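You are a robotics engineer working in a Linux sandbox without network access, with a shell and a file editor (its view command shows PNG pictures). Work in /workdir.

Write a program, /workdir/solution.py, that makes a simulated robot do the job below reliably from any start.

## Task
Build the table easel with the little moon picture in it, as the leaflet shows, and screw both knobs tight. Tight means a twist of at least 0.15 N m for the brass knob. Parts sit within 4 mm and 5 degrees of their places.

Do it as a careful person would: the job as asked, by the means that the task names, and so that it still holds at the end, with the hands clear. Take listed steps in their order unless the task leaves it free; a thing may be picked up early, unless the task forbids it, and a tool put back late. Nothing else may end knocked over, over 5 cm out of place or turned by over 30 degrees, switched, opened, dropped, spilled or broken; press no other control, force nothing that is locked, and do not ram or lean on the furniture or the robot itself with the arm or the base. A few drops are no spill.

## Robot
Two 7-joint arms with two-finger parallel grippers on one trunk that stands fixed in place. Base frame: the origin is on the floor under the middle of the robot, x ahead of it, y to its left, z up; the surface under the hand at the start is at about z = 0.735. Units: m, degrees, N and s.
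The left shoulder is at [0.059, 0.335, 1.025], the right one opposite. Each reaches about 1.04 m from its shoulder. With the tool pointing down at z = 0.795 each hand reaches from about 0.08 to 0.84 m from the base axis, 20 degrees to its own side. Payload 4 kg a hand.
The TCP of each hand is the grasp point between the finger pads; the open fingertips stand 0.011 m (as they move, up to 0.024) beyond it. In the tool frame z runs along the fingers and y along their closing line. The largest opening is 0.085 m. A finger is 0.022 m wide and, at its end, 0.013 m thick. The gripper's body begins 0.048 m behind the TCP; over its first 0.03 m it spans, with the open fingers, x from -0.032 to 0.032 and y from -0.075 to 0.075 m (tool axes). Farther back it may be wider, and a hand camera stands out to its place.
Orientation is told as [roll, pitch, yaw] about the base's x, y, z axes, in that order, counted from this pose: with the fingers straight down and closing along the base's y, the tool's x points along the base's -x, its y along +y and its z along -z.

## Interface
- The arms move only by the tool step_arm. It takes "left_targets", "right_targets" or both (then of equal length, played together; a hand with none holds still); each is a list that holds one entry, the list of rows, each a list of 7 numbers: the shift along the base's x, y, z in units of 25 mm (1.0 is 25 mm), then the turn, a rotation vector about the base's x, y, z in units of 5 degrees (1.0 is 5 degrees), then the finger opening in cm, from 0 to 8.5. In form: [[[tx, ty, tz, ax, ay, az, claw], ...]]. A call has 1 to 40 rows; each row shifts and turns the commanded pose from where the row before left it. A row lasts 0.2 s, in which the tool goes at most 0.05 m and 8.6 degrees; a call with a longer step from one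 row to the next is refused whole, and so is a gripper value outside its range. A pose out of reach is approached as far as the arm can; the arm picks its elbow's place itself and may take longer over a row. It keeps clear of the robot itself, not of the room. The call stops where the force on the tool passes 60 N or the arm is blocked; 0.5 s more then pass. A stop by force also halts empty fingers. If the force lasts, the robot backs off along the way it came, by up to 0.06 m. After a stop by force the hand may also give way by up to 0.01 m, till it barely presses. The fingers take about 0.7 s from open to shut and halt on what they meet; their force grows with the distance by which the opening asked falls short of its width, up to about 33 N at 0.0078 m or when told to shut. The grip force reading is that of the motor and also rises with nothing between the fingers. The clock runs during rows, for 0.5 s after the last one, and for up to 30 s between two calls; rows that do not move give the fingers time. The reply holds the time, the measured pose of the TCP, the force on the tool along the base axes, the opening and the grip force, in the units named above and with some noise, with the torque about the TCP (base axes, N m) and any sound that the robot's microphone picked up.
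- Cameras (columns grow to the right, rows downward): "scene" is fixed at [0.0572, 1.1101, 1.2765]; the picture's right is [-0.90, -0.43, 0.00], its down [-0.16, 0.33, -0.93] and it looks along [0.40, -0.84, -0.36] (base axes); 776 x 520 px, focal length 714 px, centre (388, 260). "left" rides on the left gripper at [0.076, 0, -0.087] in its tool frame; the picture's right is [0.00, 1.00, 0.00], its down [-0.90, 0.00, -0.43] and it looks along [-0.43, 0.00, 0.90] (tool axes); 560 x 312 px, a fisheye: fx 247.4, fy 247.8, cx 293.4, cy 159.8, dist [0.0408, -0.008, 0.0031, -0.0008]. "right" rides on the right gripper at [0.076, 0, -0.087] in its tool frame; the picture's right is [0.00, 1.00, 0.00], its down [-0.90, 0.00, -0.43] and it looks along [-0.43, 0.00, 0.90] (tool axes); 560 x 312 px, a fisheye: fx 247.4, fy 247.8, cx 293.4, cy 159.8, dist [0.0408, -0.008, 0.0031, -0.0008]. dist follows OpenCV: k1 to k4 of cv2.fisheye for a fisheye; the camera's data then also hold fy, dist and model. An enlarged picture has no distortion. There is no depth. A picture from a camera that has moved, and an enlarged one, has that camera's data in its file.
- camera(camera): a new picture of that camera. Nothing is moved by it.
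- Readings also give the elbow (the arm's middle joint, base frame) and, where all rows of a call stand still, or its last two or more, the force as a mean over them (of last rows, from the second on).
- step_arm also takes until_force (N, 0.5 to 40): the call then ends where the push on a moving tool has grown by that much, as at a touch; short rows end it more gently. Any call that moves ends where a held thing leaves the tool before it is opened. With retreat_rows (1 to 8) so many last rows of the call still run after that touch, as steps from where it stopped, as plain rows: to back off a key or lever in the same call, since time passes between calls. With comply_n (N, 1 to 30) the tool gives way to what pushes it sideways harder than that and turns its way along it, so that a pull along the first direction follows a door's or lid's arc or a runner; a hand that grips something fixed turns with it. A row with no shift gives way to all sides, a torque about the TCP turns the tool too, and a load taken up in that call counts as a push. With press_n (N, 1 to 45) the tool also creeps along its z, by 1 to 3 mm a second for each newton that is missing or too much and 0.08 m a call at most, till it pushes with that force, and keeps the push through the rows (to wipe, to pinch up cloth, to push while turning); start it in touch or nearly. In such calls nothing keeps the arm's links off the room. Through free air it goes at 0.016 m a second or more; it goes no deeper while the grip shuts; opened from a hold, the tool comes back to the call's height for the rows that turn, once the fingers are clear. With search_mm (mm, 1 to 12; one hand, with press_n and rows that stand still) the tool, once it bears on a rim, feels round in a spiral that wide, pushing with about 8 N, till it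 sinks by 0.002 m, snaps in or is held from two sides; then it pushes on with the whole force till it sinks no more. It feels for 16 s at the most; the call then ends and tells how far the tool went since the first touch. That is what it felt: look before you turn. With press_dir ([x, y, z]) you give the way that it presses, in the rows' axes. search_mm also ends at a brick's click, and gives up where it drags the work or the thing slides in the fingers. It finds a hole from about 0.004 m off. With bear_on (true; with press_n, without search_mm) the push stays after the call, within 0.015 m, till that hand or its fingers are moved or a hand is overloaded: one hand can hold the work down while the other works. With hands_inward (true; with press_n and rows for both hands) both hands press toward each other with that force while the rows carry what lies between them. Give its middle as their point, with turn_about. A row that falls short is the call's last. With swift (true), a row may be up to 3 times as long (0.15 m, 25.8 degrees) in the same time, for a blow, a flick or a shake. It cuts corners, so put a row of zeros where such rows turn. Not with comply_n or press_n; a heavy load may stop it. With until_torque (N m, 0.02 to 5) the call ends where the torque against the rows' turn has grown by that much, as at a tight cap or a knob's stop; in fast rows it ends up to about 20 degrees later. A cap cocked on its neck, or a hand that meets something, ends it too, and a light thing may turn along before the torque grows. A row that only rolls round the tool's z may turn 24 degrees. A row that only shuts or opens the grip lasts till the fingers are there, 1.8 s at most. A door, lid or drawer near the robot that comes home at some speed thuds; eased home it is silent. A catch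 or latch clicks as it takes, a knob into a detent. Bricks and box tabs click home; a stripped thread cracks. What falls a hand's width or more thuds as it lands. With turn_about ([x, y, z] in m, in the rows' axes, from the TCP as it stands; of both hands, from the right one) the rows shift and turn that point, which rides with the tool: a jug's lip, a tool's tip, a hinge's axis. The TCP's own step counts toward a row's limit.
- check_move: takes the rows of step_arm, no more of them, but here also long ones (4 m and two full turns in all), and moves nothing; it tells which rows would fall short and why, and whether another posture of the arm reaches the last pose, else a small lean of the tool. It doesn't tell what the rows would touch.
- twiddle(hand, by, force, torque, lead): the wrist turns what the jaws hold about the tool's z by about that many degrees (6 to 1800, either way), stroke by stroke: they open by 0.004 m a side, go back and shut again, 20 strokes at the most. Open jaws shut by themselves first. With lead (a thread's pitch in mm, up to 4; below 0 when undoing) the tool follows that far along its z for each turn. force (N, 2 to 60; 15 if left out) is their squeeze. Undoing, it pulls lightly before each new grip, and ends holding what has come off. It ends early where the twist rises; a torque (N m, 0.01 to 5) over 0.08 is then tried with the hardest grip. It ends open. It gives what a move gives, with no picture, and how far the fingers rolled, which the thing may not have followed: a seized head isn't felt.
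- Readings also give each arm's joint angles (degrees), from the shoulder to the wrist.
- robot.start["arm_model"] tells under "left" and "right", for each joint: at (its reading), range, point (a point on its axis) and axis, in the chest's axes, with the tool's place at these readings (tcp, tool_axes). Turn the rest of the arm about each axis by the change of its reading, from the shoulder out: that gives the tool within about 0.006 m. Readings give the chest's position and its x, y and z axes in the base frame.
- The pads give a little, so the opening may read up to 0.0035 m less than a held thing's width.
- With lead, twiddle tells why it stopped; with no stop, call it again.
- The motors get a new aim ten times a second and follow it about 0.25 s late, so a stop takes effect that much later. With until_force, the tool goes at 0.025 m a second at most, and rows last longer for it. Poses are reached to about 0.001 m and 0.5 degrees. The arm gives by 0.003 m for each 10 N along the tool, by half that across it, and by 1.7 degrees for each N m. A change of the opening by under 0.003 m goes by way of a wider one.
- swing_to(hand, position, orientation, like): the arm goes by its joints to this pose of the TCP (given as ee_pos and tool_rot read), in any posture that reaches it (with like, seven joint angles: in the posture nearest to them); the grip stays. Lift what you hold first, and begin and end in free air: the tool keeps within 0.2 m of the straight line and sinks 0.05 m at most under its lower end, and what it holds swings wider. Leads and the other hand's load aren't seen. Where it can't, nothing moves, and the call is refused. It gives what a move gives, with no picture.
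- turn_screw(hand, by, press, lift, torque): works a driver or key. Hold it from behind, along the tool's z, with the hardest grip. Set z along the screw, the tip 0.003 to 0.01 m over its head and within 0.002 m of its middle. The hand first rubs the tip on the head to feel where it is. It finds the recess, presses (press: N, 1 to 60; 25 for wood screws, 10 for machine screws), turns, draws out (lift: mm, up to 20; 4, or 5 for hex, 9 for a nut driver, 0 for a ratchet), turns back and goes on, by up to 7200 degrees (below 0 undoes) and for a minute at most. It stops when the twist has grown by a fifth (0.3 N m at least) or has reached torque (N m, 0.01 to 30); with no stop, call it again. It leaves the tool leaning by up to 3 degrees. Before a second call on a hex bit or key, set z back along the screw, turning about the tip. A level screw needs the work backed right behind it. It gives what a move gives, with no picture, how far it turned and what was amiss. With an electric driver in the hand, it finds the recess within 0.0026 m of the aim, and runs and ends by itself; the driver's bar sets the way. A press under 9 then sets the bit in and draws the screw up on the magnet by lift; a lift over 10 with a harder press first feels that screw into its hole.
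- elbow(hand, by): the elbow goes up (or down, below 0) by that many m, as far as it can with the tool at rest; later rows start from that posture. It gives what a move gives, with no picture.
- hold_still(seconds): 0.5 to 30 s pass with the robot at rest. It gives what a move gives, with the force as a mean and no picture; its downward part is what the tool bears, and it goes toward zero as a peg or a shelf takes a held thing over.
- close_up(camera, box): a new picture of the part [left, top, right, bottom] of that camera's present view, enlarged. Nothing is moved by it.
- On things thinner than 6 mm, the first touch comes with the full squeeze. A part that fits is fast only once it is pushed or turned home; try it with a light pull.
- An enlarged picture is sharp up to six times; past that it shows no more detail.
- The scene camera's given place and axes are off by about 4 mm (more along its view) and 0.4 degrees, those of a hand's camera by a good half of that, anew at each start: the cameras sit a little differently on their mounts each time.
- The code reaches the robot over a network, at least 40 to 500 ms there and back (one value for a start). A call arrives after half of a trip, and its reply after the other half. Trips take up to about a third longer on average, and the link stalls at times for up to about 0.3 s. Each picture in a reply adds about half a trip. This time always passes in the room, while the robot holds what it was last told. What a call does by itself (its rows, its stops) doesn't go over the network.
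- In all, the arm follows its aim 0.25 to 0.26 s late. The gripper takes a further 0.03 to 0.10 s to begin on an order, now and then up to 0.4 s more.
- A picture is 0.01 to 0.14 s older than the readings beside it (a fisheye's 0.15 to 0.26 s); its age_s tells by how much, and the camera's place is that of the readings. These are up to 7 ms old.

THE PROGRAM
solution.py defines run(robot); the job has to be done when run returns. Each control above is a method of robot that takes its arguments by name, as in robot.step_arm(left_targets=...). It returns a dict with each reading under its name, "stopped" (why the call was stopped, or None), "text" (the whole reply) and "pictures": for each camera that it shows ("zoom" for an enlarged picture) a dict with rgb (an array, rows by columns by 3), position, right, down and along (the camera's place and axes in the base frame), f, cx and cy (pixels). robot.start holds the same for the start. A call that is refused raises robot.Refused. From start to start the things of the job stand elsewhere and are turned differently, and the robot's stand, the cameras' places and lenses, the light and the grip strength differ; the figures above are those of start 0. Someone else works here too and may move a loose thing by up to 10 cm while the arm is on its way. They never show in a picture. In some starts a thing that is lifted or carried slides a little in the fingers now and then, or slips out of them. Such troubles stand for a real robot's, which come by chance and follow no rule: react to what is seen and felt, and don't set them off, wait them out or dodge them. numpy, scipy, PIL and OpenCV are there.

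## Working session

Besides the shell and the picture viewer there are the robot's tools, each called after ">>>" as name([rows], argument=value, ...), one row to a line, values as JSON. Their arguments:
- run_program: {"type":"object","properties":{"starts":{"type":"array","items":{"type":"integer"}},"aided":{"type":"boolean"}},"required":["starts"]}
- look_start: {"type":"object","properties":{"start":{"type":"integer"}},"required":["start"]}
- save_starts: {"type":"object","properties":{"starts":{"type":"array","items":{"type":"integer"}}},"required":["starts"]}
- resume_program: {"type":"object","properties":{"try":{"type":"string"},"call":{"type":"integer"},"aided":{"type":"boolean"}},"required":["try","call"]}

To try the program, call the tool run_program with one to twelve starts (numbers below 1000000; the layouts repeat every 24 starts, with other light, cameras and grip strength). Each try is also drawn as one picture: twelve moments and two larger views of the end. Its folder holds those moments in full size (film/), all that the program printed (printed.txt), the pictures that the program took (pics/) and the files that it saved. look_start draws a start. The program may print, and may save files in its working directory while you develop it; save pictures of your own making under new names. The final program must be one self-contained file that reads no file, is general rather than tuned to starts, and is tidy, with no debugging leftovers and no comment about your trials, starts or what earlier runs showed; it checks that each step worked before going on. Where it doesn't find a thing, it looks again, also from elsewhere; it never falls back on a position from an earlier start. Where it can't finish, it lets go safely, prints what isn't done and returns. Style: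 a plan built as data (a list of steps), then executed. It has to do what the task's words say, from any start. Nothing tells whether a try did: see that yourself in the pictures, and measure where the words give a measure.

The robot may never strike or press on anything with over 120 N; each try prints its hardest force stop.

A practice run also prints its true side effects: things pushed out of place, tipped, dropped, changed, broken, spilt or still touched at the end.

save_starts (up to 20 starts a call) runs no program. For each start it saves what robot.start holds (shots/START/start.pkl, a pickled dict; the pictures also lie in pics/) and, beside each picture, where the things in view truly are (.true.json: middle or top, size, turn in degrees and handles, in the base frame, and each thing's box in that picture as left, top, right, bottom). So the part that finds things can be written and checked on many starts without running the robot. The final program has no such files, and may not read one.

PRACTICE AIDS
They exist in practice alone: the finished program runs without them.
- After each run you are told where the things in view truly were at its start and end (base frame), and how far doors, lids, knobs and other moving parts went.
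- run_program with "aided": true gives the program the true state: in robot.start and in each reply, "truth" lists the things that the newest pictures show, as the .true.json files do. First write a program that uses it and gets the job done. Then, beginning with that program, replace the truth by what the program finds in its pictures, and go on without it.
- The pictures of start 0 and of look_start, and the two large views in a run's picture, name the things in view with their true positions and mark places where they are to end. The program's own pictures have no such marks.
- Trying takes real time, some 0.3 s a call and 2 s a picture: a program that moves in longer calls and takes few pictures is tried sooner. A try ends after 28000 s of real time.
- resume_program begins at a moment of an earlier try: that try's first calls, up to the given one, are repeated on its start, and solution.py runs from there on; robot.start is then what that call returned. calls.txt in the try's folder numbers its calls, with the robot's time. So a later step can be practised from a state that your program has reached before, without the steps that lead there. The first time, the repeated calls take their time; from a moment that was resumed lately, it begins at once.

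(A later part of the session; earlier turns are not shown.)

```bash
cd /workdir; cat src/40_workplace.py src/50_handling.py
```

```text
# ---------------------------------------------------------------- the workplace

WIDE = [143, 0, 443, 200]
MARGIN = 0.012


class Part:
    """A part of the job. Its pose is kept relative to what carries it: a hand, a part, or nothing."""

    def __init__(self, shape, pose, carrier=None):
        self.shape, self.place, self.origin, self.lost, self.tight = shape, None, None, False, False
        self.put(pose, carrier)

    def put(self, pose, carrier):
        self.carrier, self.local = carrier, inverse(carrier.pose) @ pose if carrier else pose

    @property
    def pose(self):
        return self.carrier.pose @ self.local if self.carrier else self.local

    @pose.setter
    def pose(self, pose):
        self.put(pose, self.carrier)

    @property
    def middle(self):
        return apply(self.pose, self.shape.middle)

    def boxes(self):
        return self.shape.boxes.at(self.pose)

    def rides(self, thing):
        return thing in (self, self.carrier) or (isinstance(self.carrier, Part) and self.carrier.rides(thing))


class Workplace:
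    """The robot, and what it knows of the table and the parts."""

    def __init__(self, robot):
        self.robot = robot
        self.arms = [Arm(name, robot.start) for name in ('left', 'right')]
        self.parts, self.views, self.gripped, self.holder_home = [], [], {}, None
        self.edge, self.leaflet, self.room = None, Boxes(), Boxes.spans((130, 1000, -900, 900, 0, 900))

    # What is where.

    def all(self, shape):
        return [part for part in self.parts if part.shape is shape]

    def one(self, shape):
        return self.all(shape)[0]

    def loose(self):
        """The parts that lie about on the table and could be set aside."""
        return [part for part in self.parts if part.carrier is None and part.shape not in (BASE, PICTURE)]

    @contextmanager
    def without(self, parts):
        """Plan as if these parts were not there."""
        everything = self.parts
        self.parts = [part for part in everything if not any(map(part.rides, parts))]
        try:
            yield
        finally:
            self.parts = everything

    def held(self, arm):
        return next((part for part in self.parts if part.carrier is arm), None)

    def arm_at(self, y):
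        return self.arms[0 if y >= 0 else 1]

    def other(self, arm):
        return self.arms[arm is self.arms[0]]

    def solids(self, *without):
        """The boxes of the parts, but for the given things and all that they carry."""
        return Boxes.join(part.boxes() for part in self.parts if not any(map(part.rides, without)))

    def load(self, thing):
        """The boxes of all the parts that move with a hand or a part, in its own frame."""
        return Boxes.join(part.boxes() for part in self.parts if part.rides(thing)).at(inverse(thing.pose))

    def obstacles(self, arm, *without):
        return self.room + self.other(arm).boxes() + self.solids(arm, *without)

    def mounted(self, part):
        return [other for other in self.parts if other.carrier is part and other.place is not None]

    def whole(self, part):
        """A part as it shows: with all that is mounted on it, or as thin as the fingers squeeze it."""
        if part.shape is PICTURE and part.carrier in self.arms:
            return picture_shape(part.carrier.width / MM, moon_radii=())
        riders = [(other.shape, other.local) for other in self.mounted(part)]
        return part.shape.carrying(riders) if riders else part.shape

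    def screens(self, part):
        """What may hide a part from a camera."""
        return Boxes.join(other.shape.inner.at(other.pose) for other in self.parts
                          if other not in (part, *self.mounted(part)) and not other.lost) + self.leaflet

    @property
    def area(self):
        return (self.edge - 0.01, self.edge + 0.44), (-0.66, 0.66)

    # Moving.

    def order(self, mover, control, aim=None, **arguments):
        """Call a control that moves an arm, take in the readings and notice what has left the fingers."""
        try:
            reply = getattr(self.robot, control)(**arguments)
        except self.robot.Refused as refusal:
            raise Trouble(f'the robot refused: {refusal}') from refusal
        for arm in self.arms:
            arm.read(reply)
        mover.arrived(None if reply['stopped'] else aim)
        for arm, width in list(self.gripped.items()):
            if arm.width < max(width - 3.5 * MM, width / 2) or 'left the tool' in (reply['stopped'] or ''):
                part = self.let_go(arm)
                part.pose, part.lost = part.origin[0], True
                raise Trouble(f'the {part.shape.name} slipped out of the fingers')
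        return reply

    def let_go(self, arm, carrier=None):
        part = self.held(arm)
        part.put(part.pose, carrier)
        self.gripped.pop(arm, None)
        return part

    def drive(self, arm, path, rest=1, **options):
        """Follow a path; returns why the arm was stopped, if it was."""
        path = path + path[-1:] * rest
        for leg in (path[k:k + 40] for k in range(0, len(path), 40)):
            aim = None if {'press_n', 'comply_n'} & set(options) else leg[-1]
            reply = self.order(arm, 'step_arm', aim, **{f'{arm.name}_targets': [arm.rows(leg)]}, **options)
            if reply['stopped']:
                return reply['stopped']
        return None

    def set_claw(self, arm, opening):
        if abs(opening - arm.claw) > 3 * MM:
            arm.claw = opening
            self.drive(arm, [arm.aim], rest=0)

    def settle(self, arm, goal, pace=0.015):
        """Go straight to a pose nearby, and again if the tool has come to rest too far from it."""
        for _ in range(4):
            if self.drive(arm, glide(arm.aim, goal, step=pace, angle=4)):
                raise Trouble(f'the {arm.name} arm was stopped')
            if distance(arm.pose, goal) < 1.2 * MM and angle_between(arm.pose, goal) < 0.45:
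                break

    def feel(self, arm, goal, force, pace=0.005, **options):
        """Shift toward a pose, without turning, till the push grows by `force`; returns the way that is left."""
        start, end = arm.aim[:3, 3], goal[:3, 3]
        path = np.linspace(start, end, 2 + int(np.linalg.norm(end - start) / pace))[1:]
        stopped = self.drive(arm, [frame(point, arm.aim[:3, :3]) for point in path], rest=0, until_force=force, **options)
        return (end - arm.pose[:3, 3]) @ unit(end - start) if stopped else 0.0

    def go(self, arm, goal):
        """Go to a pose by a clear way."""
        found = self.way(arm, goal)
        if found is None:
            raise Trouble(f'the {arm.name} arm has no clear way')
        self.travel(arm, found[0])

    def way(self, arm, goal):
        moving, obstacles = hand_boxes(arm.width) + self.load(arm), self.obstacles(arm)
        return route(arm, arm.aim, arm.joints, goal, moving, obstacles) or detour(arm, goal, moving, obstacles)

    def travel(self, arm, path):
        """Follow a free path, raising the elbow wherever it has sunk."""
        while path:
            track = itertools.accumulate(path, arm.step, initial=arm.joints)
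            count = next((k for k, joints in enumerate(track) if k and arm.has_sunk(joints)), None)
            leg, path = path[:count], path[count or len(path):]
            if self.drive(arm, leg) or distance(arm.pose, leg[-1]) > 0.012:
                raise Trouble(f'the {arm.name} arm did not get through')
            if count:
                self.order(arm, 'elbow', arm.aim, hand=arm.name, by=0.4)

    def rise(self, arm, height):
        """Draw a hand straight up to a height, gently, whatever the posture of its arm."""
        if height > arm.pose[2, 3]:
            self.feel(arm, arm.within_reach(shift(z=height - arm.pose[2, 3]) @ arm.pose), 8)
        if arm.pose[2, 3] < height - 0.04:
            raise Trouble(f'the {arm.name} arm cannot get clear')

    def park(self, arm):
        """Bring an empty hand to its place over the table, in the arm's usual posture."""
        def parked():
            return distance(arm.pose, arm.park) < 0.01 and angle_between(arm.pose, arm.park) < 3

        if not parked():
            found = self.way(arm, arm.park)
            if found:
                self.travel(arm, found[0])
            else:
                self.rise(arm, arm.park[2, 3] + 0.04)
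        self.set_claw(arm, OPEN)
        arm.stance = 0.0
        if not parked() or np.abs(arm.joints - arm.posture).max() > 30:
            turn = Rotation.from_matrix((arm.park @ DOWN)[:3, :3]).as_euler('xyz', degrees=True)
            self.order(arm, 'swing_to', hand=arm.name, position=arm.park[:3, 3].tolist(), orientation=turn.tolist(),
                       like=EASY_POSTURE.tolist())
            arm.posture = arm.joints

    def lower_elbow(self, arm):
        """Take the other stance, in which the wrist can reach poses that it cannot with the elbow high."""
        self.order(arm, 'elbow', arm.aim, hand=arm.name, by=-0.07)
        arm.stance = arm.droop(arm.joints)

    # Seeing.

    def picture(self, arm, subjects=()):
        """An enlarged picture of these parts, or a wide one."""
        box = WIDE
        if subjects:
            lens = self.robot.start['pictures'][arm.name]
            rays = unit(apply(inverse(arm.pose @ HAND_CAMERA), self.corners(subjects)))
            pixels = lens['f'] * unit(rays[:, :2]) * np.arccos(rays[:, 2:]) + (lens['cx'], lens['cy'])
            middle = ((pixels.max(0) + pixels.min(0)) / 2).clip((190, 45), (400, 265))
            half = (np.ptp(pixels, axis=0) / 2).clip(45, 150)
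            box = np.r_[middle - half, middle + half].clip(0, (560, 312, 560, 312)).astype(int).tolist()
        own, other = (HAND_BODY + finger_boxes(arm.width)).at(arm.pose), self.other(arm)
        blockers = own + (HAND_BODY + CAMERA_BODY + finger_boxes(other.width)).at(other.pose)
        zoom = self.robot.close_up(camera=arm.name, box=box)['pictures']['zoom']
        return View(zoom, arm.mount, blockers + other.link_boxes(other.joints))

    def corners(self, parts):
        return Boxes.join(self.whole(part).boxes.at(part.pose) for part in parts).grown(0.012).corners().reshape(-1, 3)

    def aim(self, arm, subjects, away, leans, merit=lambda sight: 0.0, like=None, keep_off=Boxes(), aside=-0.1):
        """Bring a camera to where it sees the parts well, if there is such a place; `merit` rates a line of sight."""
        corners = self.corners(subjects)
        target, like = (corners.max(0) + corners.min(0)) / 2, arm.pose if like is None else like
        shapes = [(self.whole(part), part.pose, self.screens(part) + self.other(arm).boxes()) for part in subjects]
        obstacles, options = self.obstacles(arm) + keep_off, []
        for lean, azimuth in itertools.product(leans, range(0, 360, 20)):
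            eye = (viewpoint(target, away, azimuth, lean, 0) @ HAND_CAMERA)[:3, 3]
            seen = [1 - screen.hide(apply(pose, shape.outline(apply(inverse(pose), eye))[0]), eye).mean()
                    for shape, pose, screen in shapes]
            worth = seen[0] + np.mean(seen) + merit(unit(target - eye))
            for yaw, more in itertools.product(range(0, 360, 30), (0, 0.07)):
                pose = viewpoint(target, away + more, azimuth, lean, yaw)
                if arm.side * (apply(pose, -WRIST_BACK * Z) - target)[1] > aside:
                    options.append((angle_between(pose, like) / 400 + arm.strain(pose) + 5 * more - worth, pose))
        hand = hand_boxes(OPEN)
        clear = (pose for cost, pose in sorted(options, key=lambda option: option[0])
                 if cost < np.inf and hand.at(pose).gap(obstacles) > 0.025)
        found = first(route(arm, arm.aim, arm.joints, pose, hand, obstacles) for pose in itertools.islice(clear, 60))
        if found:
            self.set_claw(arm, OPEN)
            self.travel(arm, found[0])

    def refit(self, part, views, spread=ON_TABLE, pivot=None, nudges=(np.eye(4),), windows=COARSE):
        """Correct a part's pose from the views; False if it is not about where it was thought to be."""
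        pivot = frame(part.middle) if pivot is None else pivot
        guesses = [pivot @ nudge @ inverse(pivot) @ part.pose for nudge in nudges]
        pose = best_fit(self.whole(part), guesses, views, self.screens(part), 1.5 if self.mounted(part) else 0.8,
                        spread=spread, pivot=pivot, windows=windows)
        if pose is not None:
            part.pose = pose
        return pose is not None


# ---------------------------------------------------------------- planning

def rehearse(arm, joints, path, moving, obstacles, margin, limits=EASY_JOINTS):
    """The joint angles at the end of a path, or None if the arm would not get through it clear."""
    if any(moving.at(pose).gap(obstacles, 0.02) < margin for pose in path):
        return None
    track = arm.follow(joints, path, limits)
    if track is None or any(arm.link_boxes(step).gap(obstacles, 0.02) < 0.005 for step in track[::-2]):
        return None
    return track[-1]


def margin_between(start, goal, moving, obstacles):
    """The clearance to keep on the way: the usual one, unless one end of the way has less."""
    return min(MARGIN, *(moving.at(pose).gap(obstacles) - MM for pose in (start, goal)))


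def route(arm, start, joints, goal, moving, obstacles):
    """A plain, clear path from one pose to another, with the joint angles at its end, or None."""
    def raised(pose, height):
        return arm.within_reach(shift(z=max(0.0, height - pose[2, 3])) @ pose)

    def upright(pose):
        return arm.within_reach(frame(pose[:3, 3], (spin(Z, swing_twist(pose)[1]) @ DOWN)[:3, :3]))

    if moving.at(goal).gap(obstacles) < 0 or arm.slack(goal) < 0:
        return None
    margin, top = margin_between(start, goal, moving, obstacles), max(start[2, 3], goal[2, 3])
    ways = [[goal]] + [[raised(start, top + more), raised(goal, top + more), goal] for more in (0, 0.022, 0.06, 0.12)]
    for height in (max(top + 0.05, 0.95), 1.1):
        up, over = raised(start, height), raised(goal, height)
        ways.append([up, upright(up), upright(over), over, goal])
    for long_way, way in itertools.product((False, True), ways):
        path = []
        for a, b in zip([start, *way], way):
            if distance(a, b) > MM or angle_between(a, b) > 0.5 or b is goal:
                path += path[-1:] + glide(a, b, long_way and abs(wrap(swing_twist(a)[1] - swing_twist(b)[1])) > 1)
        end = rehearse(arm, joints, path, moving, obstacles, margin)
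        if end is not None:
            return path, end
    return None


def detour(arm, goal, moving, obstacles, tries=500):
    """A clear path by way of random poses, using the joints' whole range; or None."""
    if moving.at(goal).gap(obstacles) < 0 or arm.slack(goal) < 0:
        return None
    dice, margin = np.random.default_rng(0), margin_between(arm.aim, goal, moving, obstacles)
    reached = [([arm.aim], arm.joints)]
    for _ in range(tries):
        path, joints = reached[int(len(reached) * dice.random() ** 2)]
        swing, twist = swing_twist(path[-1])
        axes = rodrigues(swing * dice.random() ** 0.5) @ (spin(Z, twist + dice.normal(0, 50)) @ DOWN)[:3, :3]
        around = (path[-1] if dice.random() < 0.7 else goal)[:3, 3]
        leg = glide(path[-1], frame(around + dice.normal((0, 0.02 * arm.side, 0.06), 0.06), axes))
        joints = rehearse(arm, joints, leg, moving, obstacles, margin, arm.limits)
        if joints is not None:
            reached.append((path + leg + leg[-1:], joints))
            for long_way in (False, True):
                rest = glide(leg[-1], goal, long_way)
                end = rehearse(arm, joints, rest, moving, obstacles, margin, arm.limits)
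                if end is not None:
                    return reached[-1][0][1:] + rest, end
    return None


# ---------------------------------------------------------------- grips and carrying

Grip = namedtuple('Grip', 'pose width cost')
Move = namedtuple('Move', 'arm part grip rise target way place')
STAND_OFF = shift(z=-0.06)
LIFT = 0.012
GENTLE = 0.007


def pinches(floor, width, spots, turns, leans, low=0.002):
    """Grips in a part's frame. The fingertips end `low` over a floor frame, around a spot (x, y, cost) of it.

    At turn 0 they close along the floor's y, with the camera toward -x; a lean above 0 raises the camera.
    """
    grips = []
    for (x, y, cost), turn, (rank, lean) in itertools.product(spots, turns, enumerate(leans)):
        tip = shift(-np.clip(lean * 0.0003, -0.007, 0.007), 0, low + 0.011 * abs(np.sin(np.radians(lean))))
        pose = floor @ shift(x, y) @ spin(Z, turn) @ tip @ spin(Y, lean) @ DOWN @ shift(z=-fingertip(width))
        grips.append(Grip(pose, width, cost + 0.1 * rank))
    return grips


BOTH_WAYS, ALL_ROUND = (0, 180), range(0, 360, 30)
MIDDLE = [(0, -0.0075, 0), (0.02, -0.0075, 0.2), (-0.02, -0.0075, 0.2)]
ALONG_MAST = [(0.1, 0, 0), (0.085, 0, 0.15), (0.12, 0, 0.15), (0.14, 0, 0.4), (0.07, 0, 0.5)]
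MOUNTING_GRIPS = {
    MAST: pinches(inverse(MAST.rest), 0.014, ALONG_MAST, [180], (-25, -12, 0, 10))
    + pinches(inverse(MAST.rest), 0.014, ALONG_MAST, [0], (25, 12, 0, 40, -10)),
    LEDGE: pinches(shift(z=PLATE), 0.005, [(0, -0.0265, 0)], BOTH_WAYS, (0,), low=0.0006),
    PICTURE: pinches(shift(z=0.086), 0.015, [(0, 0, 0), (0.02, 0, 0.2), (-0.02, 0, 0.2)], BOTH_WAYS, (0, 15, -15)),
    BAR: pinches(np.eye(4), 0.043, MIDDLE, BOTH_WAYS, (0, 15, -15, 30, -30)),
    KNOB: pinches(np.eye(4), 0.0255, [(0, 0, 0)], ALL_ROUND, (0,)),
}
SHIFTING_GRIPS = {
    BASE: pinches(SEAT @ shift(z=-0.027), 0.034, [(0, 0, 0)], BOTH_WAYS, (0, 20, -20)),
    MAST: pinches(inverse(MAST.rest), 0.014, [(0.085, 0, 0), (0.05, 0, 0.3), (0.12, 0, 0.3), (0.02, 0, 0.6)],
                  BOTH_WAYS, (0, 25, -25)),
    LEDGE: pinches(np.eye(4), 0.043, MIDDLE, BOTH_WAYS, (0, 25, -25)),
    HOLDER: (pinches(np.eye(4), 0.08, [(0, -0.029, 0)], [-90], (50, 60))
             + pinches(np.eye(4), 0.08, [(0, -0.029, 0.1)], [90], (-30, -22, -38))),
    BAR: MOUNTING_GRIPS[BAR],
    KNOB: pinches(np.eye(4), 0.0255, [(0, 0, 0)], ALL_ROUND, (0, 20, -20, 35, -35, 50)),
}


def picking(part_pose, grip, rise):
    pick = part_pose @ grip.pose
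    return [pick @ STAND_OFF, pick, shift(*rise) @ pick]


def placing(target, grip, way):
    put = target @ grip.pose
    return [target @ shift(*offset) @ grip.pose for offset in way] + [put, put @ STAND_OFF]


def room_to_open(arm, grip, poses, obstacles):
    """How wide the fingers have room to open at all of these poses; 0 if there is no room or no reach."""
    if all(arm.strain(pose) < np.inf for pose in poses):
        for opening in (min(OPEN, grip.width + 0.018), min(OPEN, grip.width + 0.008)):
            hand = hand_boxes(opening) + finger_boxes(grip.width)
            if all(hand.at(pose).gap(obstacles, 0.01) > 0.4 * MM for pose in poses):
                return opening
    return 0


def holds(work, part, grips, rise):
    """The ways to take hold of a part where it lies, each as (cost, arm, grip, rise)."""
    load, found = work.load(part), []
    for arm in work.arms:
        obstacles = work.obstacles(arm, part)
        for grip in grips:
            picks = picking(part.pose, grip, rise)
            opening = room_to_open(arm, grip, picks, obstacles)
            if opening and hand_boxes(opening).at(grip.pose).gap(load) > 0:
                cost = (grip.cost + 0.3 * (opening < min(OPEN, grip.width + 0.01)) + max(map(arm.strain, picks))
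                        + distance(arm.pose, picks[1]) + angle_between(arm.pose, picks[1]) / 900)
                found.append((cost, arm, grip, rise))
    return found


def choose_move(work, part, ways_to_hold, targets, way, place=None):
    """The easiest way to carry a part to one of the targets, rehearsed from end to end, or None."""
    obstacles, options = {arm: work.obstacles(arm, part) for arm in work.arms}, []
    for (cost, arm, grip, rise), target in itertools.product(ways_to_hold, targets):
        cost += max(map(arm.strain, placing(target, grip, way))) + angle_between(part.pose, target) / 400
        if cost < np.inf:
            options.append((cost, Move(arm, part, grip, rise, target, way, place)))
    roomy = (move for _, move in sorted(options, key=lambda option: option[0])
             if room_to_open(move.arm, move.grip, placing(move.target, move.grip, way), obstacles[move.arm]))
    return first(move for move in itertools.islice(roomy, 16)
                 if rehearse_move(move, work.load(part), obstacles[move.arm]))


def rehearse_move(move, load, obstacles):
    arm, hand = move.arm, hand_boxes(move.grip.width)
    picks, puts = picking(move.part.pose, move.grip, move.rise), placing(move.target, move.grip, move.way)

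    def straight(joints, poses):
        path = [pose for a, b in zip(poses, poses[1:]) for pose in glide(a, b)]
        return rehearse(arm, joints, path, hand, obstacles, 0)

    found = route(arm, arm.pose, arm.joints, picks[0], hand_boxes(OPEN), obstacles + load.at(move.part.pose))
    joints = found and straight(found[1], picks)
    laden = hand + load.at(inverse(move.grip.pose))
    found = joints is not None and route(arm, picks[-1], joints, puts[0], laden, obstacles)
    return bool(found) and straight(found[1], puts) is not None


def free_sites(work, part, turns):
    """Poses on the table where a part would stand clear of everything; near, roomy ones in easy reach first."""
    load, others = work.load(part), work.solids(part) + work.room.at(shift(z=-0.02))
    if work.holder_home is not None and part.shape is not HOLDER:
        others += HOLDER.boxes.at(work.holder_home)
    here, options, taken = part.middle * (1, 1, 0) + TABLE_Z * Z, [], []
    spots = table_grid(((work.edge + 0.03, work.edge + 0.32), (-0.4, 0.45)), 0.02, 0).reshape(-1, 3)
    for spot, (rank, turn) in itertools.product(spots, enumerate(turns)):
        pose = frame(spot) @ spin(Z, turn) @ frame(-here) @ part.pose
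        gap = load.at(pose).gap(others, 0.06)
        if gap > 0.007 and load.at(pose).corners()[..., 0].min() > work.edge + 0.012:
            slack = work.arm_at(spot[1]).slack(frame(spot + 0.12 * Z) @ DOWN)
            cost = np.linalg.norm(spot - here) + 0.02 * rank - 1.5 * gap + 4 * max(0.0, 0.03 - slack)
            options.append((cost, pose))
    for _, pose in sorted(options, key=lambda option: option[0]):
        if all(distance(pose, other) > 0.025 or angle_between(pose, other) > 10 for other in (part.pose, *taken)):
            taken.append(pose)
            yield pose


def choose_carry(work, part, site, ways_to_hold=None):
    """A move that stands a loose part at a site on the table, or None."""
    ways_to_hold = ways_to_hold or holds(work, part, SHIFTING_GRIPS[part.shape], LIFT * Z)
    return choose_move(work, part, ways_to_hold, [site], [LIFT * site[2, :3]])


def choose_shift(work, part, suits, turns=None):
    """A move that stands a loose part at some free site where `suits()` holds, or None."""
    def suitable(site):
        origin, part.pose = part.pose, site
        verdict, part.pose = suits(), origin
        return verdict

    turns = turns or {KNOB: [0], HOLDER: [0, 15, -15]}.get(part.shape, [0, 45, -45, 90, -90, 180])
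    ways_to_hold = holds(work, part, SHIFTING_GRIPS[part.shape], LIFT * Z)
    sites = filter(suitable, itertools.islice(free_sites(work, part, turns), 100)) if ways_to_hold else ()
    return first(choose_carry(work, part, site, ways_to_hold) for site in itertools.islice(sites, 12))


def make_room(work, wanted, bystanders):
    """A move that takes one of these parts out of the way of a wanted move; that move itself if none is in its way."""
    arm, load = wanted.arm, work.load(wanted.part)
    poses = picking(wanted.part.pose, wanted.grip, wanted.rise) + placing(wanted.target, wanted.grip, wanted.way)
    needed = Boxes.join(hand_boxes(OPEN).at(pose) for pose in poses) + load.at(wanted.target)

    def spares(part):
        with work.without([other for other in bystanders if other is not part]):
            obstacles = work.obstacles(arm, wanted.part)
        return (work.load(part).at(part.pose).gap(load.at(wanted.target)) > 0.007
                and room_to_open(arm, wanted.grip, poses, obstacles) and rehearse_move(wanted, load, obstacles))

    in_the_way = [part for part in bystanders if not spares(part)]
    return first(choose_shift(work, part, lambda: part.boxes().gap(needed) > 0.025 and spares(part))
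                 for part in in_the_way) if in_the_way else wanted


def choose_clearing(work, subject, choose):
    """A move that sets aside a part which keeps `choose` from finding a move for the subject, or None."""
    bystanders = sorted((part for part in work.loose() if not subject.rides(part)),
                        key=lambda part: part.boxes().gap(subject.boxes(), 0.3) + 0.2 * (part.shape is HOLDER))
    for count in range(1, len(bystanders) + 1):
        with work.without(bystanders[:count]):
            wanted = choose()
        if wanted:
            return make_room(work, wanted, bystanders[:count])
    return None


def check_loose(work, part, views, spread):
    """Fit a part that is about to be gripped; it counts as lost if it is not about where it was."""
    if part.shape is PICTURE:
        seen = work.refit(part, views, (6, 6, 0.3, 3, 0.1, 4), part.pose, windows=COARSE[1:])
    else:
        seen = work.refit(part, views, spread, windows=COARSE[2:])
    if not seen:
        part.lost = True
        raise Trouble(f'the {part.shape.name} is no longer where it was')


def pick_up(work, move):
    """Look at the part from near by, grip it and lift it."""
    arm, part, grip = move.arm, move.part, move.grip
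    riders = [other for other in work.parts if other.rides(part)]
    work.aim(arm, riders, 0.26, (10, 25, 40), like=part.pose @ grip.pose)
    check_loose(work, part, [work.picture(arm, riders)], (6, 6, 0.05, 0.02, 0.02, 4))
    work.go(arm, part.pose @ grip.pose @ STAND_OFF)
    check_loose(work, part, [work.picture(arm, [part])], (1.5, 1.5, 0.05, 0.02, 0.02, 0.7))
    if part.shape is HOLDER and work.holder_home is None:
        work.holder_home = part.pose
    pick = part.pose @ grip.pose
    opening = room_to_open(arm, grip, [pick], work.obstacles(arm, part))
    if not opening:
        raise Trouble(f'there is no room to grip the {part.shape.name}')
    work.set_claw(arm, opening)
    work.settle(arm, pick @ shift(z=-0.035))
    blocked = work.feel(arm, pick, 6) > 3 * MM
    if not blocked:
        work.set_claw(arm, GENTLE if part.shape is PICTURE else 0.0)
    if blocked or not 0.6 * grip.width < arm.width < grip.width + 2 * MM:
        work.set_claw(arm, opening)
        work.settle(arm, arm.pose @ STAND_OFF)
        part.lost = True
        raise Trouble(f'the fingers did not close on the {part.shape.name}')
    miss = (inverse(arm.pose) @ pick)[:3, 3] * (1, 0, 1)
    part.origin = part.pose, part.carrier, grip
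    part.put(arm.pose @ frame(miss) @ inverse(grip.pose), arm)
    work.gripped[arm] = arm.width
    work.drive(arm, glide(arm.aim, shift(*move.rise) @ arm.aim, step=0.012), rest=0)


def open_and_leave(work, arm, opening):
    """Ease off, open the fingers and draw the hand back."""
    work.drive(arm, [arm.pose], rest=0)
    work.set_claw(arm, opening)
    work.drive(arm, glide(arm.aim, arm.aim @ STAND_OFF, step=0.015))


def release(work, arm, grip, carrier=None):
    opening = room_to_open(arm, grip, [arm.pose], work.obstacles(arm)) or min(OPEN, grip.width + 0.008)
    work.let_go(arm, carrier)
    open_and_leave(work, arm, opening)


def set_down(work, arm, grip, site, height=LIFT, carrier=None):
    """Stand the held part at a site, coming from so high above it."""
    part = work.held(arm)
    put = site @ inverse(part.local)
    work.go(arm, shift(z=height) @ put)
    if not work.feel(arm, shift(z=0.005) @ put, 3):
        work.feel(arm, shift(z=-0.003) @ put, 2, pace=0.001)
    release(work, arm, grip, carrier)
    part.pose = site


def put_back(work, arm):
    """Return the held part to where it was taken from."""
    site, carrier, grip = work.held(arm).origin
    set_down(work, arm, grip, site, 0.04 if carrier else LIFT, carrier)


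def carry(work, move):
    pick_up(work, move)
    set_down(work, move.arm, move.grip, move.target)
```

```bash
cd /workdir; cat src/60_finding.py src/70_mounting.py
```

```text
# ---------------------------------------------------------------- finding the parts

KIT = (BASE, PICTURE, LEDGE, BAR, MAST, MAST, KNOB, KNOB)
MORE_SPOTS = ((0.25, 0.1), (0.25, 0.35), (0.05, 0.15), (0.1, -0.15), (0.1, -0.42), (0.3, 0.22), (0.12, 0.5))


def look_down(work, x, y, lean=0):
    """A wide picture of the table around a point, which is given from the table's front edge."""
    arm = work.arm_at(y)
    work.go(arm, arm.within_reach(viewpoint(np.array([work.edge + x, y, TABLE_Z]), 0.43, 0, lean, 180)))
    return work.picture(arm)


def find_table(work):
    """Find the table's front edge and the leaflet that stands on it."""
    views = []
    for x, y, yaw in ((0.55, 0.22, 90), (0.5, 0.25, 180)):
        for arm in work.arms:
            work.go(arm, viewpoint(np.array([x, y * arm.side, TABLE_Z]), 0.45, 0, 0, yaw * arm.side))
        views += [work.picture(arm) for arm in work.arms]
    table = best_fit(TABLE, [on_table(x, 0, 0) for x in np.arange(0.2, 0.7, 0.015)], views, Boxes(), 3.5,
                     spread=(20, 0.01, 0.01, 0.01, 0.01, 0.3))
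    if table is None:
        raise Trouble('the edge of the table is not in sight')
    work.edge = table[0, 3]
    for arm in work.arms:
        arm.park = viewpoint(np.array([work.edge + 0.15, 0.28 * arm.side, TABLE_Z]), 0.45, -45 * arm.side, 12, 180)
        work.park(arm)
    work.views = views + [work.picture(arm) for arm in work.arms]
    guesses = [on_table(work.edge + x, y, -90) for x in (0.21, 0.235) for y in np.arange(-0.45, 0.15, 0.02)]
    leaflet = best_fit(LEAFLET, guesses, work.views, Boxes(), 3.5, spread=(20, 20, 0.05, 0.02, 0.02, 3))
    if leaflet is None:
        raise Trouble('the leaflet is not in sight')
    work.leaflet = LEAFLET.boxes.at(leaflet)
    work.room = TABLE.boxes.at(on_table(work.edge, 0, 0)) + work.leaflet.grown(0.004)


def search_table(work, shape, views, part=None, tolerance=0.6):
    """Find a thing in the views; if it is not there, look from other places too."""
    for spot in (None, *MORE_SPOTS):
        if spot:
            views.append(look_down(work, *spot, lean=10))
        pose = search(shape, views, work.screens(part), work.area, tolerance)
        if pose is not None:
            return pose
    raise Trouble(f'the {shape.name} is not in sight')


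def calibrate(work, base, views):
    """Find how each camera sits on its hand, from near views of the base."""
    for arm in work.arms:
        for yaw, lean, azimuth in ((180, 15, 0), (90, 25, -90), (250, 10, -45)):
            work.go(arm, arm.within_reach(viewpoint(base.middle, 0.24, azimuth * arm.side, lean, yaw * arm.side)))
            views = views + [work.picture(arm, [base])]
        work.park(arm)
    base.pose = fit(BASE, base.pose, views, work.leaflet, windows=(8, 6, 4, 3, 2, 1, 1), calibrate=True)
    if min(support(BASE, base.pose, [view], work.leaflet)[1] for view in views[-6:]) < ENOUGH_EDGES:
        raise Trouble('the base did not stay in its place')


def find_holder(work, views):
    """Fit the holder that the picture stands in."""
    picture = work.one(PICTURE)
    holder = Part(HOLDER, picture.pose @ inverse(PICTURE.rest))
    work.parts = [part for part in work.parts if part.shape is not HOLDER] + [holder]
    work.refit(holder, views, (3, 3, 0.05, 0.02, 0.02, 1), windows=FINE)
    picture.put(picture.pose, holder)


def find_parts(work):
    """Find every part of the kit, and note where other things stand."""
    views, work.views, work.parts = work.views, [], []
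    for x, ys in ((0.16, (0.62, 0.42, 0.08)), (0.12, (-0.08, -0.42))):
        views += [look_down(work, x, y) for y in ys]
        work.park(work.arm_at(ys[0]))
    for shape in KIT:
        work.parts.append(Part(shape, search_table(work, shape, views, tolerance=3.5 if shape is BASE else 0.6)))
        if shape is BASE:
            calibrate(work, work.one(BASE), views)
        if shape is PICTURE:
            find_holder(work, views)
    work.room += clutter(views, work.solids() + work.leaflet, ((work.edge + 0.005, work.edge + 0.435), (-0.8, 0.9)))


def has_moved(work, part, views):
    """Whether the views show the place of a loose part, but not the part."""
    screens, core = work.screens(part), apply(part.pose, part.shape.core)
    in_sight = max(view.shows(core, screens).mean() for view in views) > 0.7
    return in_sight and support(part.shape, part.pose, views, screens, 2.0)[1] < 0.9 * ENOUGH_EDGES


def review(work):
    """Get ready for a move: find the parts that are not where they were, and park the hands, empty."""
    idle = [arm for arm in work.arms if not work.held(arm)]
    for arm in idle:
        work.park(arm)
    views = [work.picture(arm) for arm in idle]
    for part in work.parts:
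        if part.place is None and part.carrier not in work.arms and part.shape is not HOLDER and not work.mounted(part):
            part.lost = part.lost or has_moved(work, part, views)
    for part in work.parts:
        if part.lost:
            part.pose, part.lost = search_table(work, work.whole(part), views, part), False
            if part.shape is PICTURE:
                find_holder(work, views)
    for arm in work.arms:
        if work.held(arm):
            put_back(work, arm)
        work.park(arm)


# ---------------------------------------------------------------- mounting

Fitting = namedtuple('Fitting', 'shape places settling turns way entry rise')
SAG = shift(z=-SOCKET_DEPTH / 2) @ spin(X, -0.65) @ shift(z=SOCKET_DEPTH / 2)
SHOULDER = MAST_LENGTH - SOCKET_DEPTH
THREAD = 0.005
FITTINGS = (
    Fitting(MAST, [shift(x, 0, -SOCKET_DEPTH) for x in MAST_X], SAG, (0, 90, 180, 270),
            [(0, 0, 0.075), (0, 0, 0.048)], SOCKET_DEPTH, 0.04),
    Fitting(LEDGE, [shift(y=0.0008)], np.eye(4), [0], [(0, 0, 0.175), (0, 0, 0.157)], SHOULDER, 0.04),
    Fitting(PICTURE, [SAG @ shift(0, -0.015, PLATE)], shift(y=0.0005), [0],
            [(0, -0.03, 0.04), (0, -0.005, 0.02)], 0.006, 0.045),
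    Fitting(BAR, [SAG @ shift(z=SHOULDER - 0.006)], shift(y=0.0008), [0],
            [(0, 0, 0.06), (0, 0, 0.038)], STUD_LENGTH, 0.04),
    Fitting(KNOB, [SAG @ shift(x, 0, SHOULDER + PLATE) for x in MAST_X], shift(z=THREAD), ALL_ROUND,
            [(0, 0, 0.045), (0, 0, 0.022)], STUD_LENGTH - PLATE, 0.04),
)
NUDGED = (2, 2, 0.05, 0.02, 0.02, 1.5)
IN_HAND = (2, 0.8, 2, 0.5, 2, 0.5)
SLIPS = [shift(x * MM, 0, z * MM) @ spin(Y, turn) for x, z, turn in (
    (0, 0, 0), (8, 0, 0), (-8, 0, 0), (0, 7, 0), (0, 0, 8), (0, 0, -8))]


def targets(fitting, base_pose, place):
    return [base_pose @ SEAT @ place @ spin(Z, turn) for turn in fitting.turns]


def workable(work, spare):
    """Whether, with the base where it is, each part can be brought to its place with so much reach to spare."""
    base_pose = work.one(BASE).pose
    built = BASE.boxes.at(base_pose)

    def can_put(arm, fitting, place):
        standing = work.room + built + (work.one(PICTURE).boxes() if fitting.shape in (MAST, LEDGE) else Boxes())
        puts = ((grip, placing(target, grip, fitting.way)) for grip in MOUNTING_GRIPS[fitting.shape]
                for target in targets(fitting, base_pose, place))
        return any(min(map(arm.slack, poses)) > spare and room_to_open(arm, grip, poses, standing)
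                   for grip, poses in puts)

    for fitting in FITTINGS:
        spots = [part.middle for part in work.all(fitting.shape)]
        arms = [arm for arm in work.arms if all(arm.slack(frame(spot) @ DOWN) > 0.02 for spot in spots)]
        arms = arms or [work.arm_at(np.mean(spots, axis=0)[1])]
        for place in far_first(fitting.places, base_pose, arms[0]):
            if not any(can_put(arm, fitting, place) for arm in arms):
                return False
            built += fitting.shape.boxes.at(base_pose @ SEAT @ place)
    return True


def far_first(places, base_pose, arm):
    return sorted(places, key=lambda place: -distance(base_pose @ place, frame(arm.shoulder)))


def choose_mounting(work, fitting, part):
    """A move that takes a loose part to a free place on the easel, or None."""
    base, taken = work.one(BASE), [other.place for other in work.all(fitting.shape)]
    places = [place for place in fitting.places if not any(place is other for other in taken)]
    ways_to_hold = holds(work, part, MOUNTING_GRIPS[part.shape], fitting.rise * Z)
    return first(choose_move(work, part, ways_to_hold, targets(fitting, base.pose, place), fitting.way, place)
                 for place in far_first(places, base.pose, work.arm_at(part.middle[1])))


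def choose_staging(work, fitting, part):
    """A move that sets a part, or the holder with it, where it can be mounted from; or None."""
    def suits():
        handy = work.arm_at(part.middle[1]).slack(frame(part.middle + 0.08 * Z) @ DOWN) > 0.015
        return handy and choose_mounting(work, fitting, part)

    return choose_shift(work, part.carrier or part, suits)


def see_easel(work, views, spread):
    return work.refit(work.one(BASE), views, spread, windows=COARSE if spread is ON_TABLE else COARSE[2:])


def sits(work, part, in_base, views):
    """Whether the views show a part at this pose on the easel."""
    base = work.one(BASE)
    work.refit(base, views, (4, 4, 0.05, 0.02, 0.02, 3), windows=COARSE[1:])
    target, tilt = base.pose @ in_base, 0.02 if part.shape is KNOB else 2
    pose = best_fit(part.shape, [target, part.pose], views, work.screens(part), 1.0,
                    spread=(2, 2, 3, tilt, tilt, tilt), pivot=target @ frame(part.shape.middle), windows=COARSE[2:])
    return (pose is not None and angle_between(pose, target) < 4
            and distance(pose @ frame(part.shape.middle), target @ frame(part.shape.middle)) < 3.5 * MM)


class Insertion:
    """A held part on its way into its place, with the other hand's camera watching."""

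    def __init__(self, work, fitting, move):
        self.work, self.fitting, self.move = work, fitting, move
        self.arm, self.part, self.watcher, self.base = move.arm, move.part, work.other(move.arm), work.one(BASE)
        self.in_base = inverse(self.base.pose) @ move.target
        self.settled = SEAT @ fitting.settling @ inverse(SEAT) @ self.in_base

    def tool_at(self, *offset):
        """The tool's pose that holds the part at an offset from its place."""
        return self.base.pose @ self.in_base @ shift(*offset) @ inverse(self.part.local)

    @property
    def height(self):
        """How high the part is over its place."""
        return (inverse(self.base.pose @ self.in_base) @ self.part.pose)[2, 3]

    def tool_over(self, height):
        """The tool's pose after a straight move along the way in, till the part is so high over its place."""
        up = self.move.target[:3, 2]
        return shift(*up * (height - self.height + (self.arm.pose - self.arm.aim)[:3, 3] @ up)) @ self.arm.aim

    def watch(self, merit=None):
        """A picture of the part and the easel; with a merit, from a new place that is good by it."""
        subjects = [self.part, self.base]
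        if merit:
            put = self.base.pose @ self.in_base @ self.move.grip.pose
            swept = Boxes.join(hand_boxes(OPEN).at(pose) for pose in (put, put @ STAND_OFF))
            self.work.aim(self.watcher, subjects, 0.33, (35, 50, 65), merit, keep_off=swept, aside=0.12)
        return self.work.picture(self.watcher, subjects)

    def watch_across(self, view):
        return self.watch(lambda sight: -1.5 * abs(sight @ view.pose[:3, 2]))

    def line_up(self):
        """Bring the part just over its place, measuring the easel and how the part sits in the fingers."""
        work, arm, part = self.work, self.arm, self.part
        watched = self.watch(lambda sight: 0.5 * abs(sight @ arm.pose[:3, 1]))
        self.measure([work.picture(arm, [part]), watched], ON_TABLE)
        work.settle(arm, self.tool_at(*self.fitting.way[0]))
        work.settle(arm, self.tool_at(*self.fitting.way[1]))
        views = [work.picture(arm, [part]), self.watch()]
        self.measure(views + [self.watch_across(views[-1])], NUDGED)
        work.settle(arm, self.tool_at(*self.fitting.way[1]))

    def measure(self, views, spread):
        """Fit the easel and the held part; where one is not plain to see, look from elsewhere."""
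        for again in (True, True, False):
            self.base.lost = not see_easel(self.work, views, spread)
            if not self.base.lost and self.measure_grip(views):
                return
            if again:
                views = [views[0], *views[2:], self.watch_across(views[-1])]
        raise Trouble(f'the {(self.base if self.base.lost else self.part).shape.name} is not plain to see')

    def measure_grip(self, views):
        if self.part.shape is KNOB:
            self.work.refit(self.part, views, (2, 0.4, 0.5, 0.02, 0.02, 0.02), self.arm.pose, windows=FINE)
            return True
        return self.work.refit(self.part, views, IN_HAND, self.arm.pose, SLIPS, COARSE[2:])

    def push_home(self):
        """Slide the part down to its place, feeling round where it catches on a rim; True once it is there."""
        work, arm, entry = self.work, self.arm, self.fitting.entry
        axes, down = arm.aim[:3, :3], (-self.move.target[:3, 2]).tolist()
        stages = (entry + 0.003, 4, 0.005), (max(entry - 0.006, 0.002), 3, 0.001), (0.002, 8, 0.004), (0.002, 8, 0.004)
        for height, force, pace in stages:
            if self.height > height + 2 * MM and work.feel(arm, self.tool_over(height), force, pace) > MM:
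                caught = self.height
                work.drive(arm, [arm.aim], rest=2, press_n=10, press_dir=down, search_mm=3)
                if self.height > max(caught - 0.012, 0.003):
                    return False
                work.drive(arm, glide(arm.aim, frame(arm.aim[:3, 3], axes), angle=1.5))
        if self.height < 5 * MM:
            work.drive(arm, [arm.aim], rest=7, press_n=10, press_dir=down)
        return abs(self.height) < 5 * MM

    def start_thread(self):
        """Set the knob on its stud and give it a first turn; True if it went on."""
        work, arm, entry = self.work, self.arm, self.fitting.entry
        work.park(self.watcher)
        roll(work, arm, -STROKE - arm.wrist, until_torque=0.3)
        above = apply(self.base.pose @ self.in_base, (entry + 0.003) * Z)
        work.settle(arm, shift(*above - self.part.pose[:3, 3]) @ arm.pose)
        if work.feel(arm, self.tool_over(0), 3, pace=0.0007) > entry - 0.002:
            work.drive(arm, [arm.aim], rest=2, press_n=8, search_mm=3)
        if self.height > entry - MM:
            return False
        work.drive(arm, [arm.aim @ shift(z=0.8 * MM)])
        roll(work, arm, STROKE - arm.wrist, until_torque=0.1)
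        return True

    def carry_out(self):
        work, arm, part = self.work, self.arm, self.part
        work.go(arm, self.tool_at(*self.fitting.way[0]))
        for _ in range(3):
            self.line_up()
            if self.start_thread() if part.shape is KNOB else self.push_home():
                break
            work.settle(arm, self.tool_over(self.fitting.way[1][2]))
            work.settle(arm, self.tool_at(*self.fitting.way[0]))
        else:
            raise Trouble(f'the {part.shape.name} does not go in')
        release(work, arm, self.move.grip, self.base)
        confirm(work, arm, part, self.settled, [self.watch()] if part.shape is not KNOB else [])
        part.place = self.move.place


def confirm(work, arm, part, in_base, views):
    """See that a part which the hand has just let go of sits on the easel, looking from several places."""
    base = work.one(BASE)
    for leans in (None, (45, 60), (25,)):
        if leans:
            work.aim(arm, [part, base], 0.3, leans, lambda sight: -abs(sight @ views[-1].pose[:3, 2]))
        views = views + [work.picture(arm, [part, base])]
        if sits(work, part, in_base, views):
            part.local = in_base
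            return
    part.put(part.pose, None)
    part.lost = True
    raise Trouble(f'the {part.shape.name} does not sit in its place')


# ---------------------------------------------------------------- the knobs

STROKE = 145
TIGHT = 0.24


def roll(work, arm, angle, **options):
    """Turn the hand about its own axis; returns why it was stopped, if it was."""
    angles = np.linspace(0, angle, 2 + int(abs(angle) / 10))[1:]
    return work.drive(arm, [arm.aim @ spin(Z, a) for a in angles], rest=0, **options)


def regrip(work, arm, seated, wrist):
    """Let go of the knob, turn the last joint back to an angle and grip again, well above the bar."""
    work.drive(arm, [arm.pose], rest=0)
    work.set_claw(arm, 0.036)
    if arm.has_sunk(arm.joints):
        work.order(arm, 'elbow', arm.aim, hand=arm.name, by=0.4)
    if arm.wrist > wrist + 20:
        roll(work, arm, wrist - arm.wrist, until_torque=0.3)
    arm.claw = 0.0
    work.drive(arm, [arm.aim @ shift(z=(inverse(arm.aim) @ seated)[2, 3] - 0.004)], rest=2)
    if arm.width < 0.02:
        raise Trouble('the knob is not between the fingers')


def tighten(work, arm, seated):
    """Turn a knob on in small steps, pressing so that the easel cannot turn along; True once it is tight."""
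    for _ in range(4):
        regrip(work, arm, seated, 0)
        work.drive(arm, [arm.aim], rest=5, press_n=10)
        twists = [0.0]
        while (inverse(arm.pose) @ seated)[2, 3] > 0 and arm.wrist < 120:
            roll(work, arm, 8 if twists[-1] < 0.12 else 4, press_n=10)
            twists.append(-arm.torque @ arm.pose[:3, 2])
            if min(twists[-2:]) > TIGHT:
                return True
        if len(twists) > 6 and np.mean(twists[-4:]) < 0.07:
            break
    return False


def run_down(work, arm, seated):
    """Turn a knob down its thread, stroke by stroke, till it is tight."""
    for stroke in range(1, 19):
        regrip(work, arm, seated, -STROKE)
        if roll(work, arm, STROKE - arm.wrist, until_torque=0.1) or stroke % 9 == 0:
            if tighten(work, arm, seated):
                return
    raise Trouble('the knob does not come tight')
```

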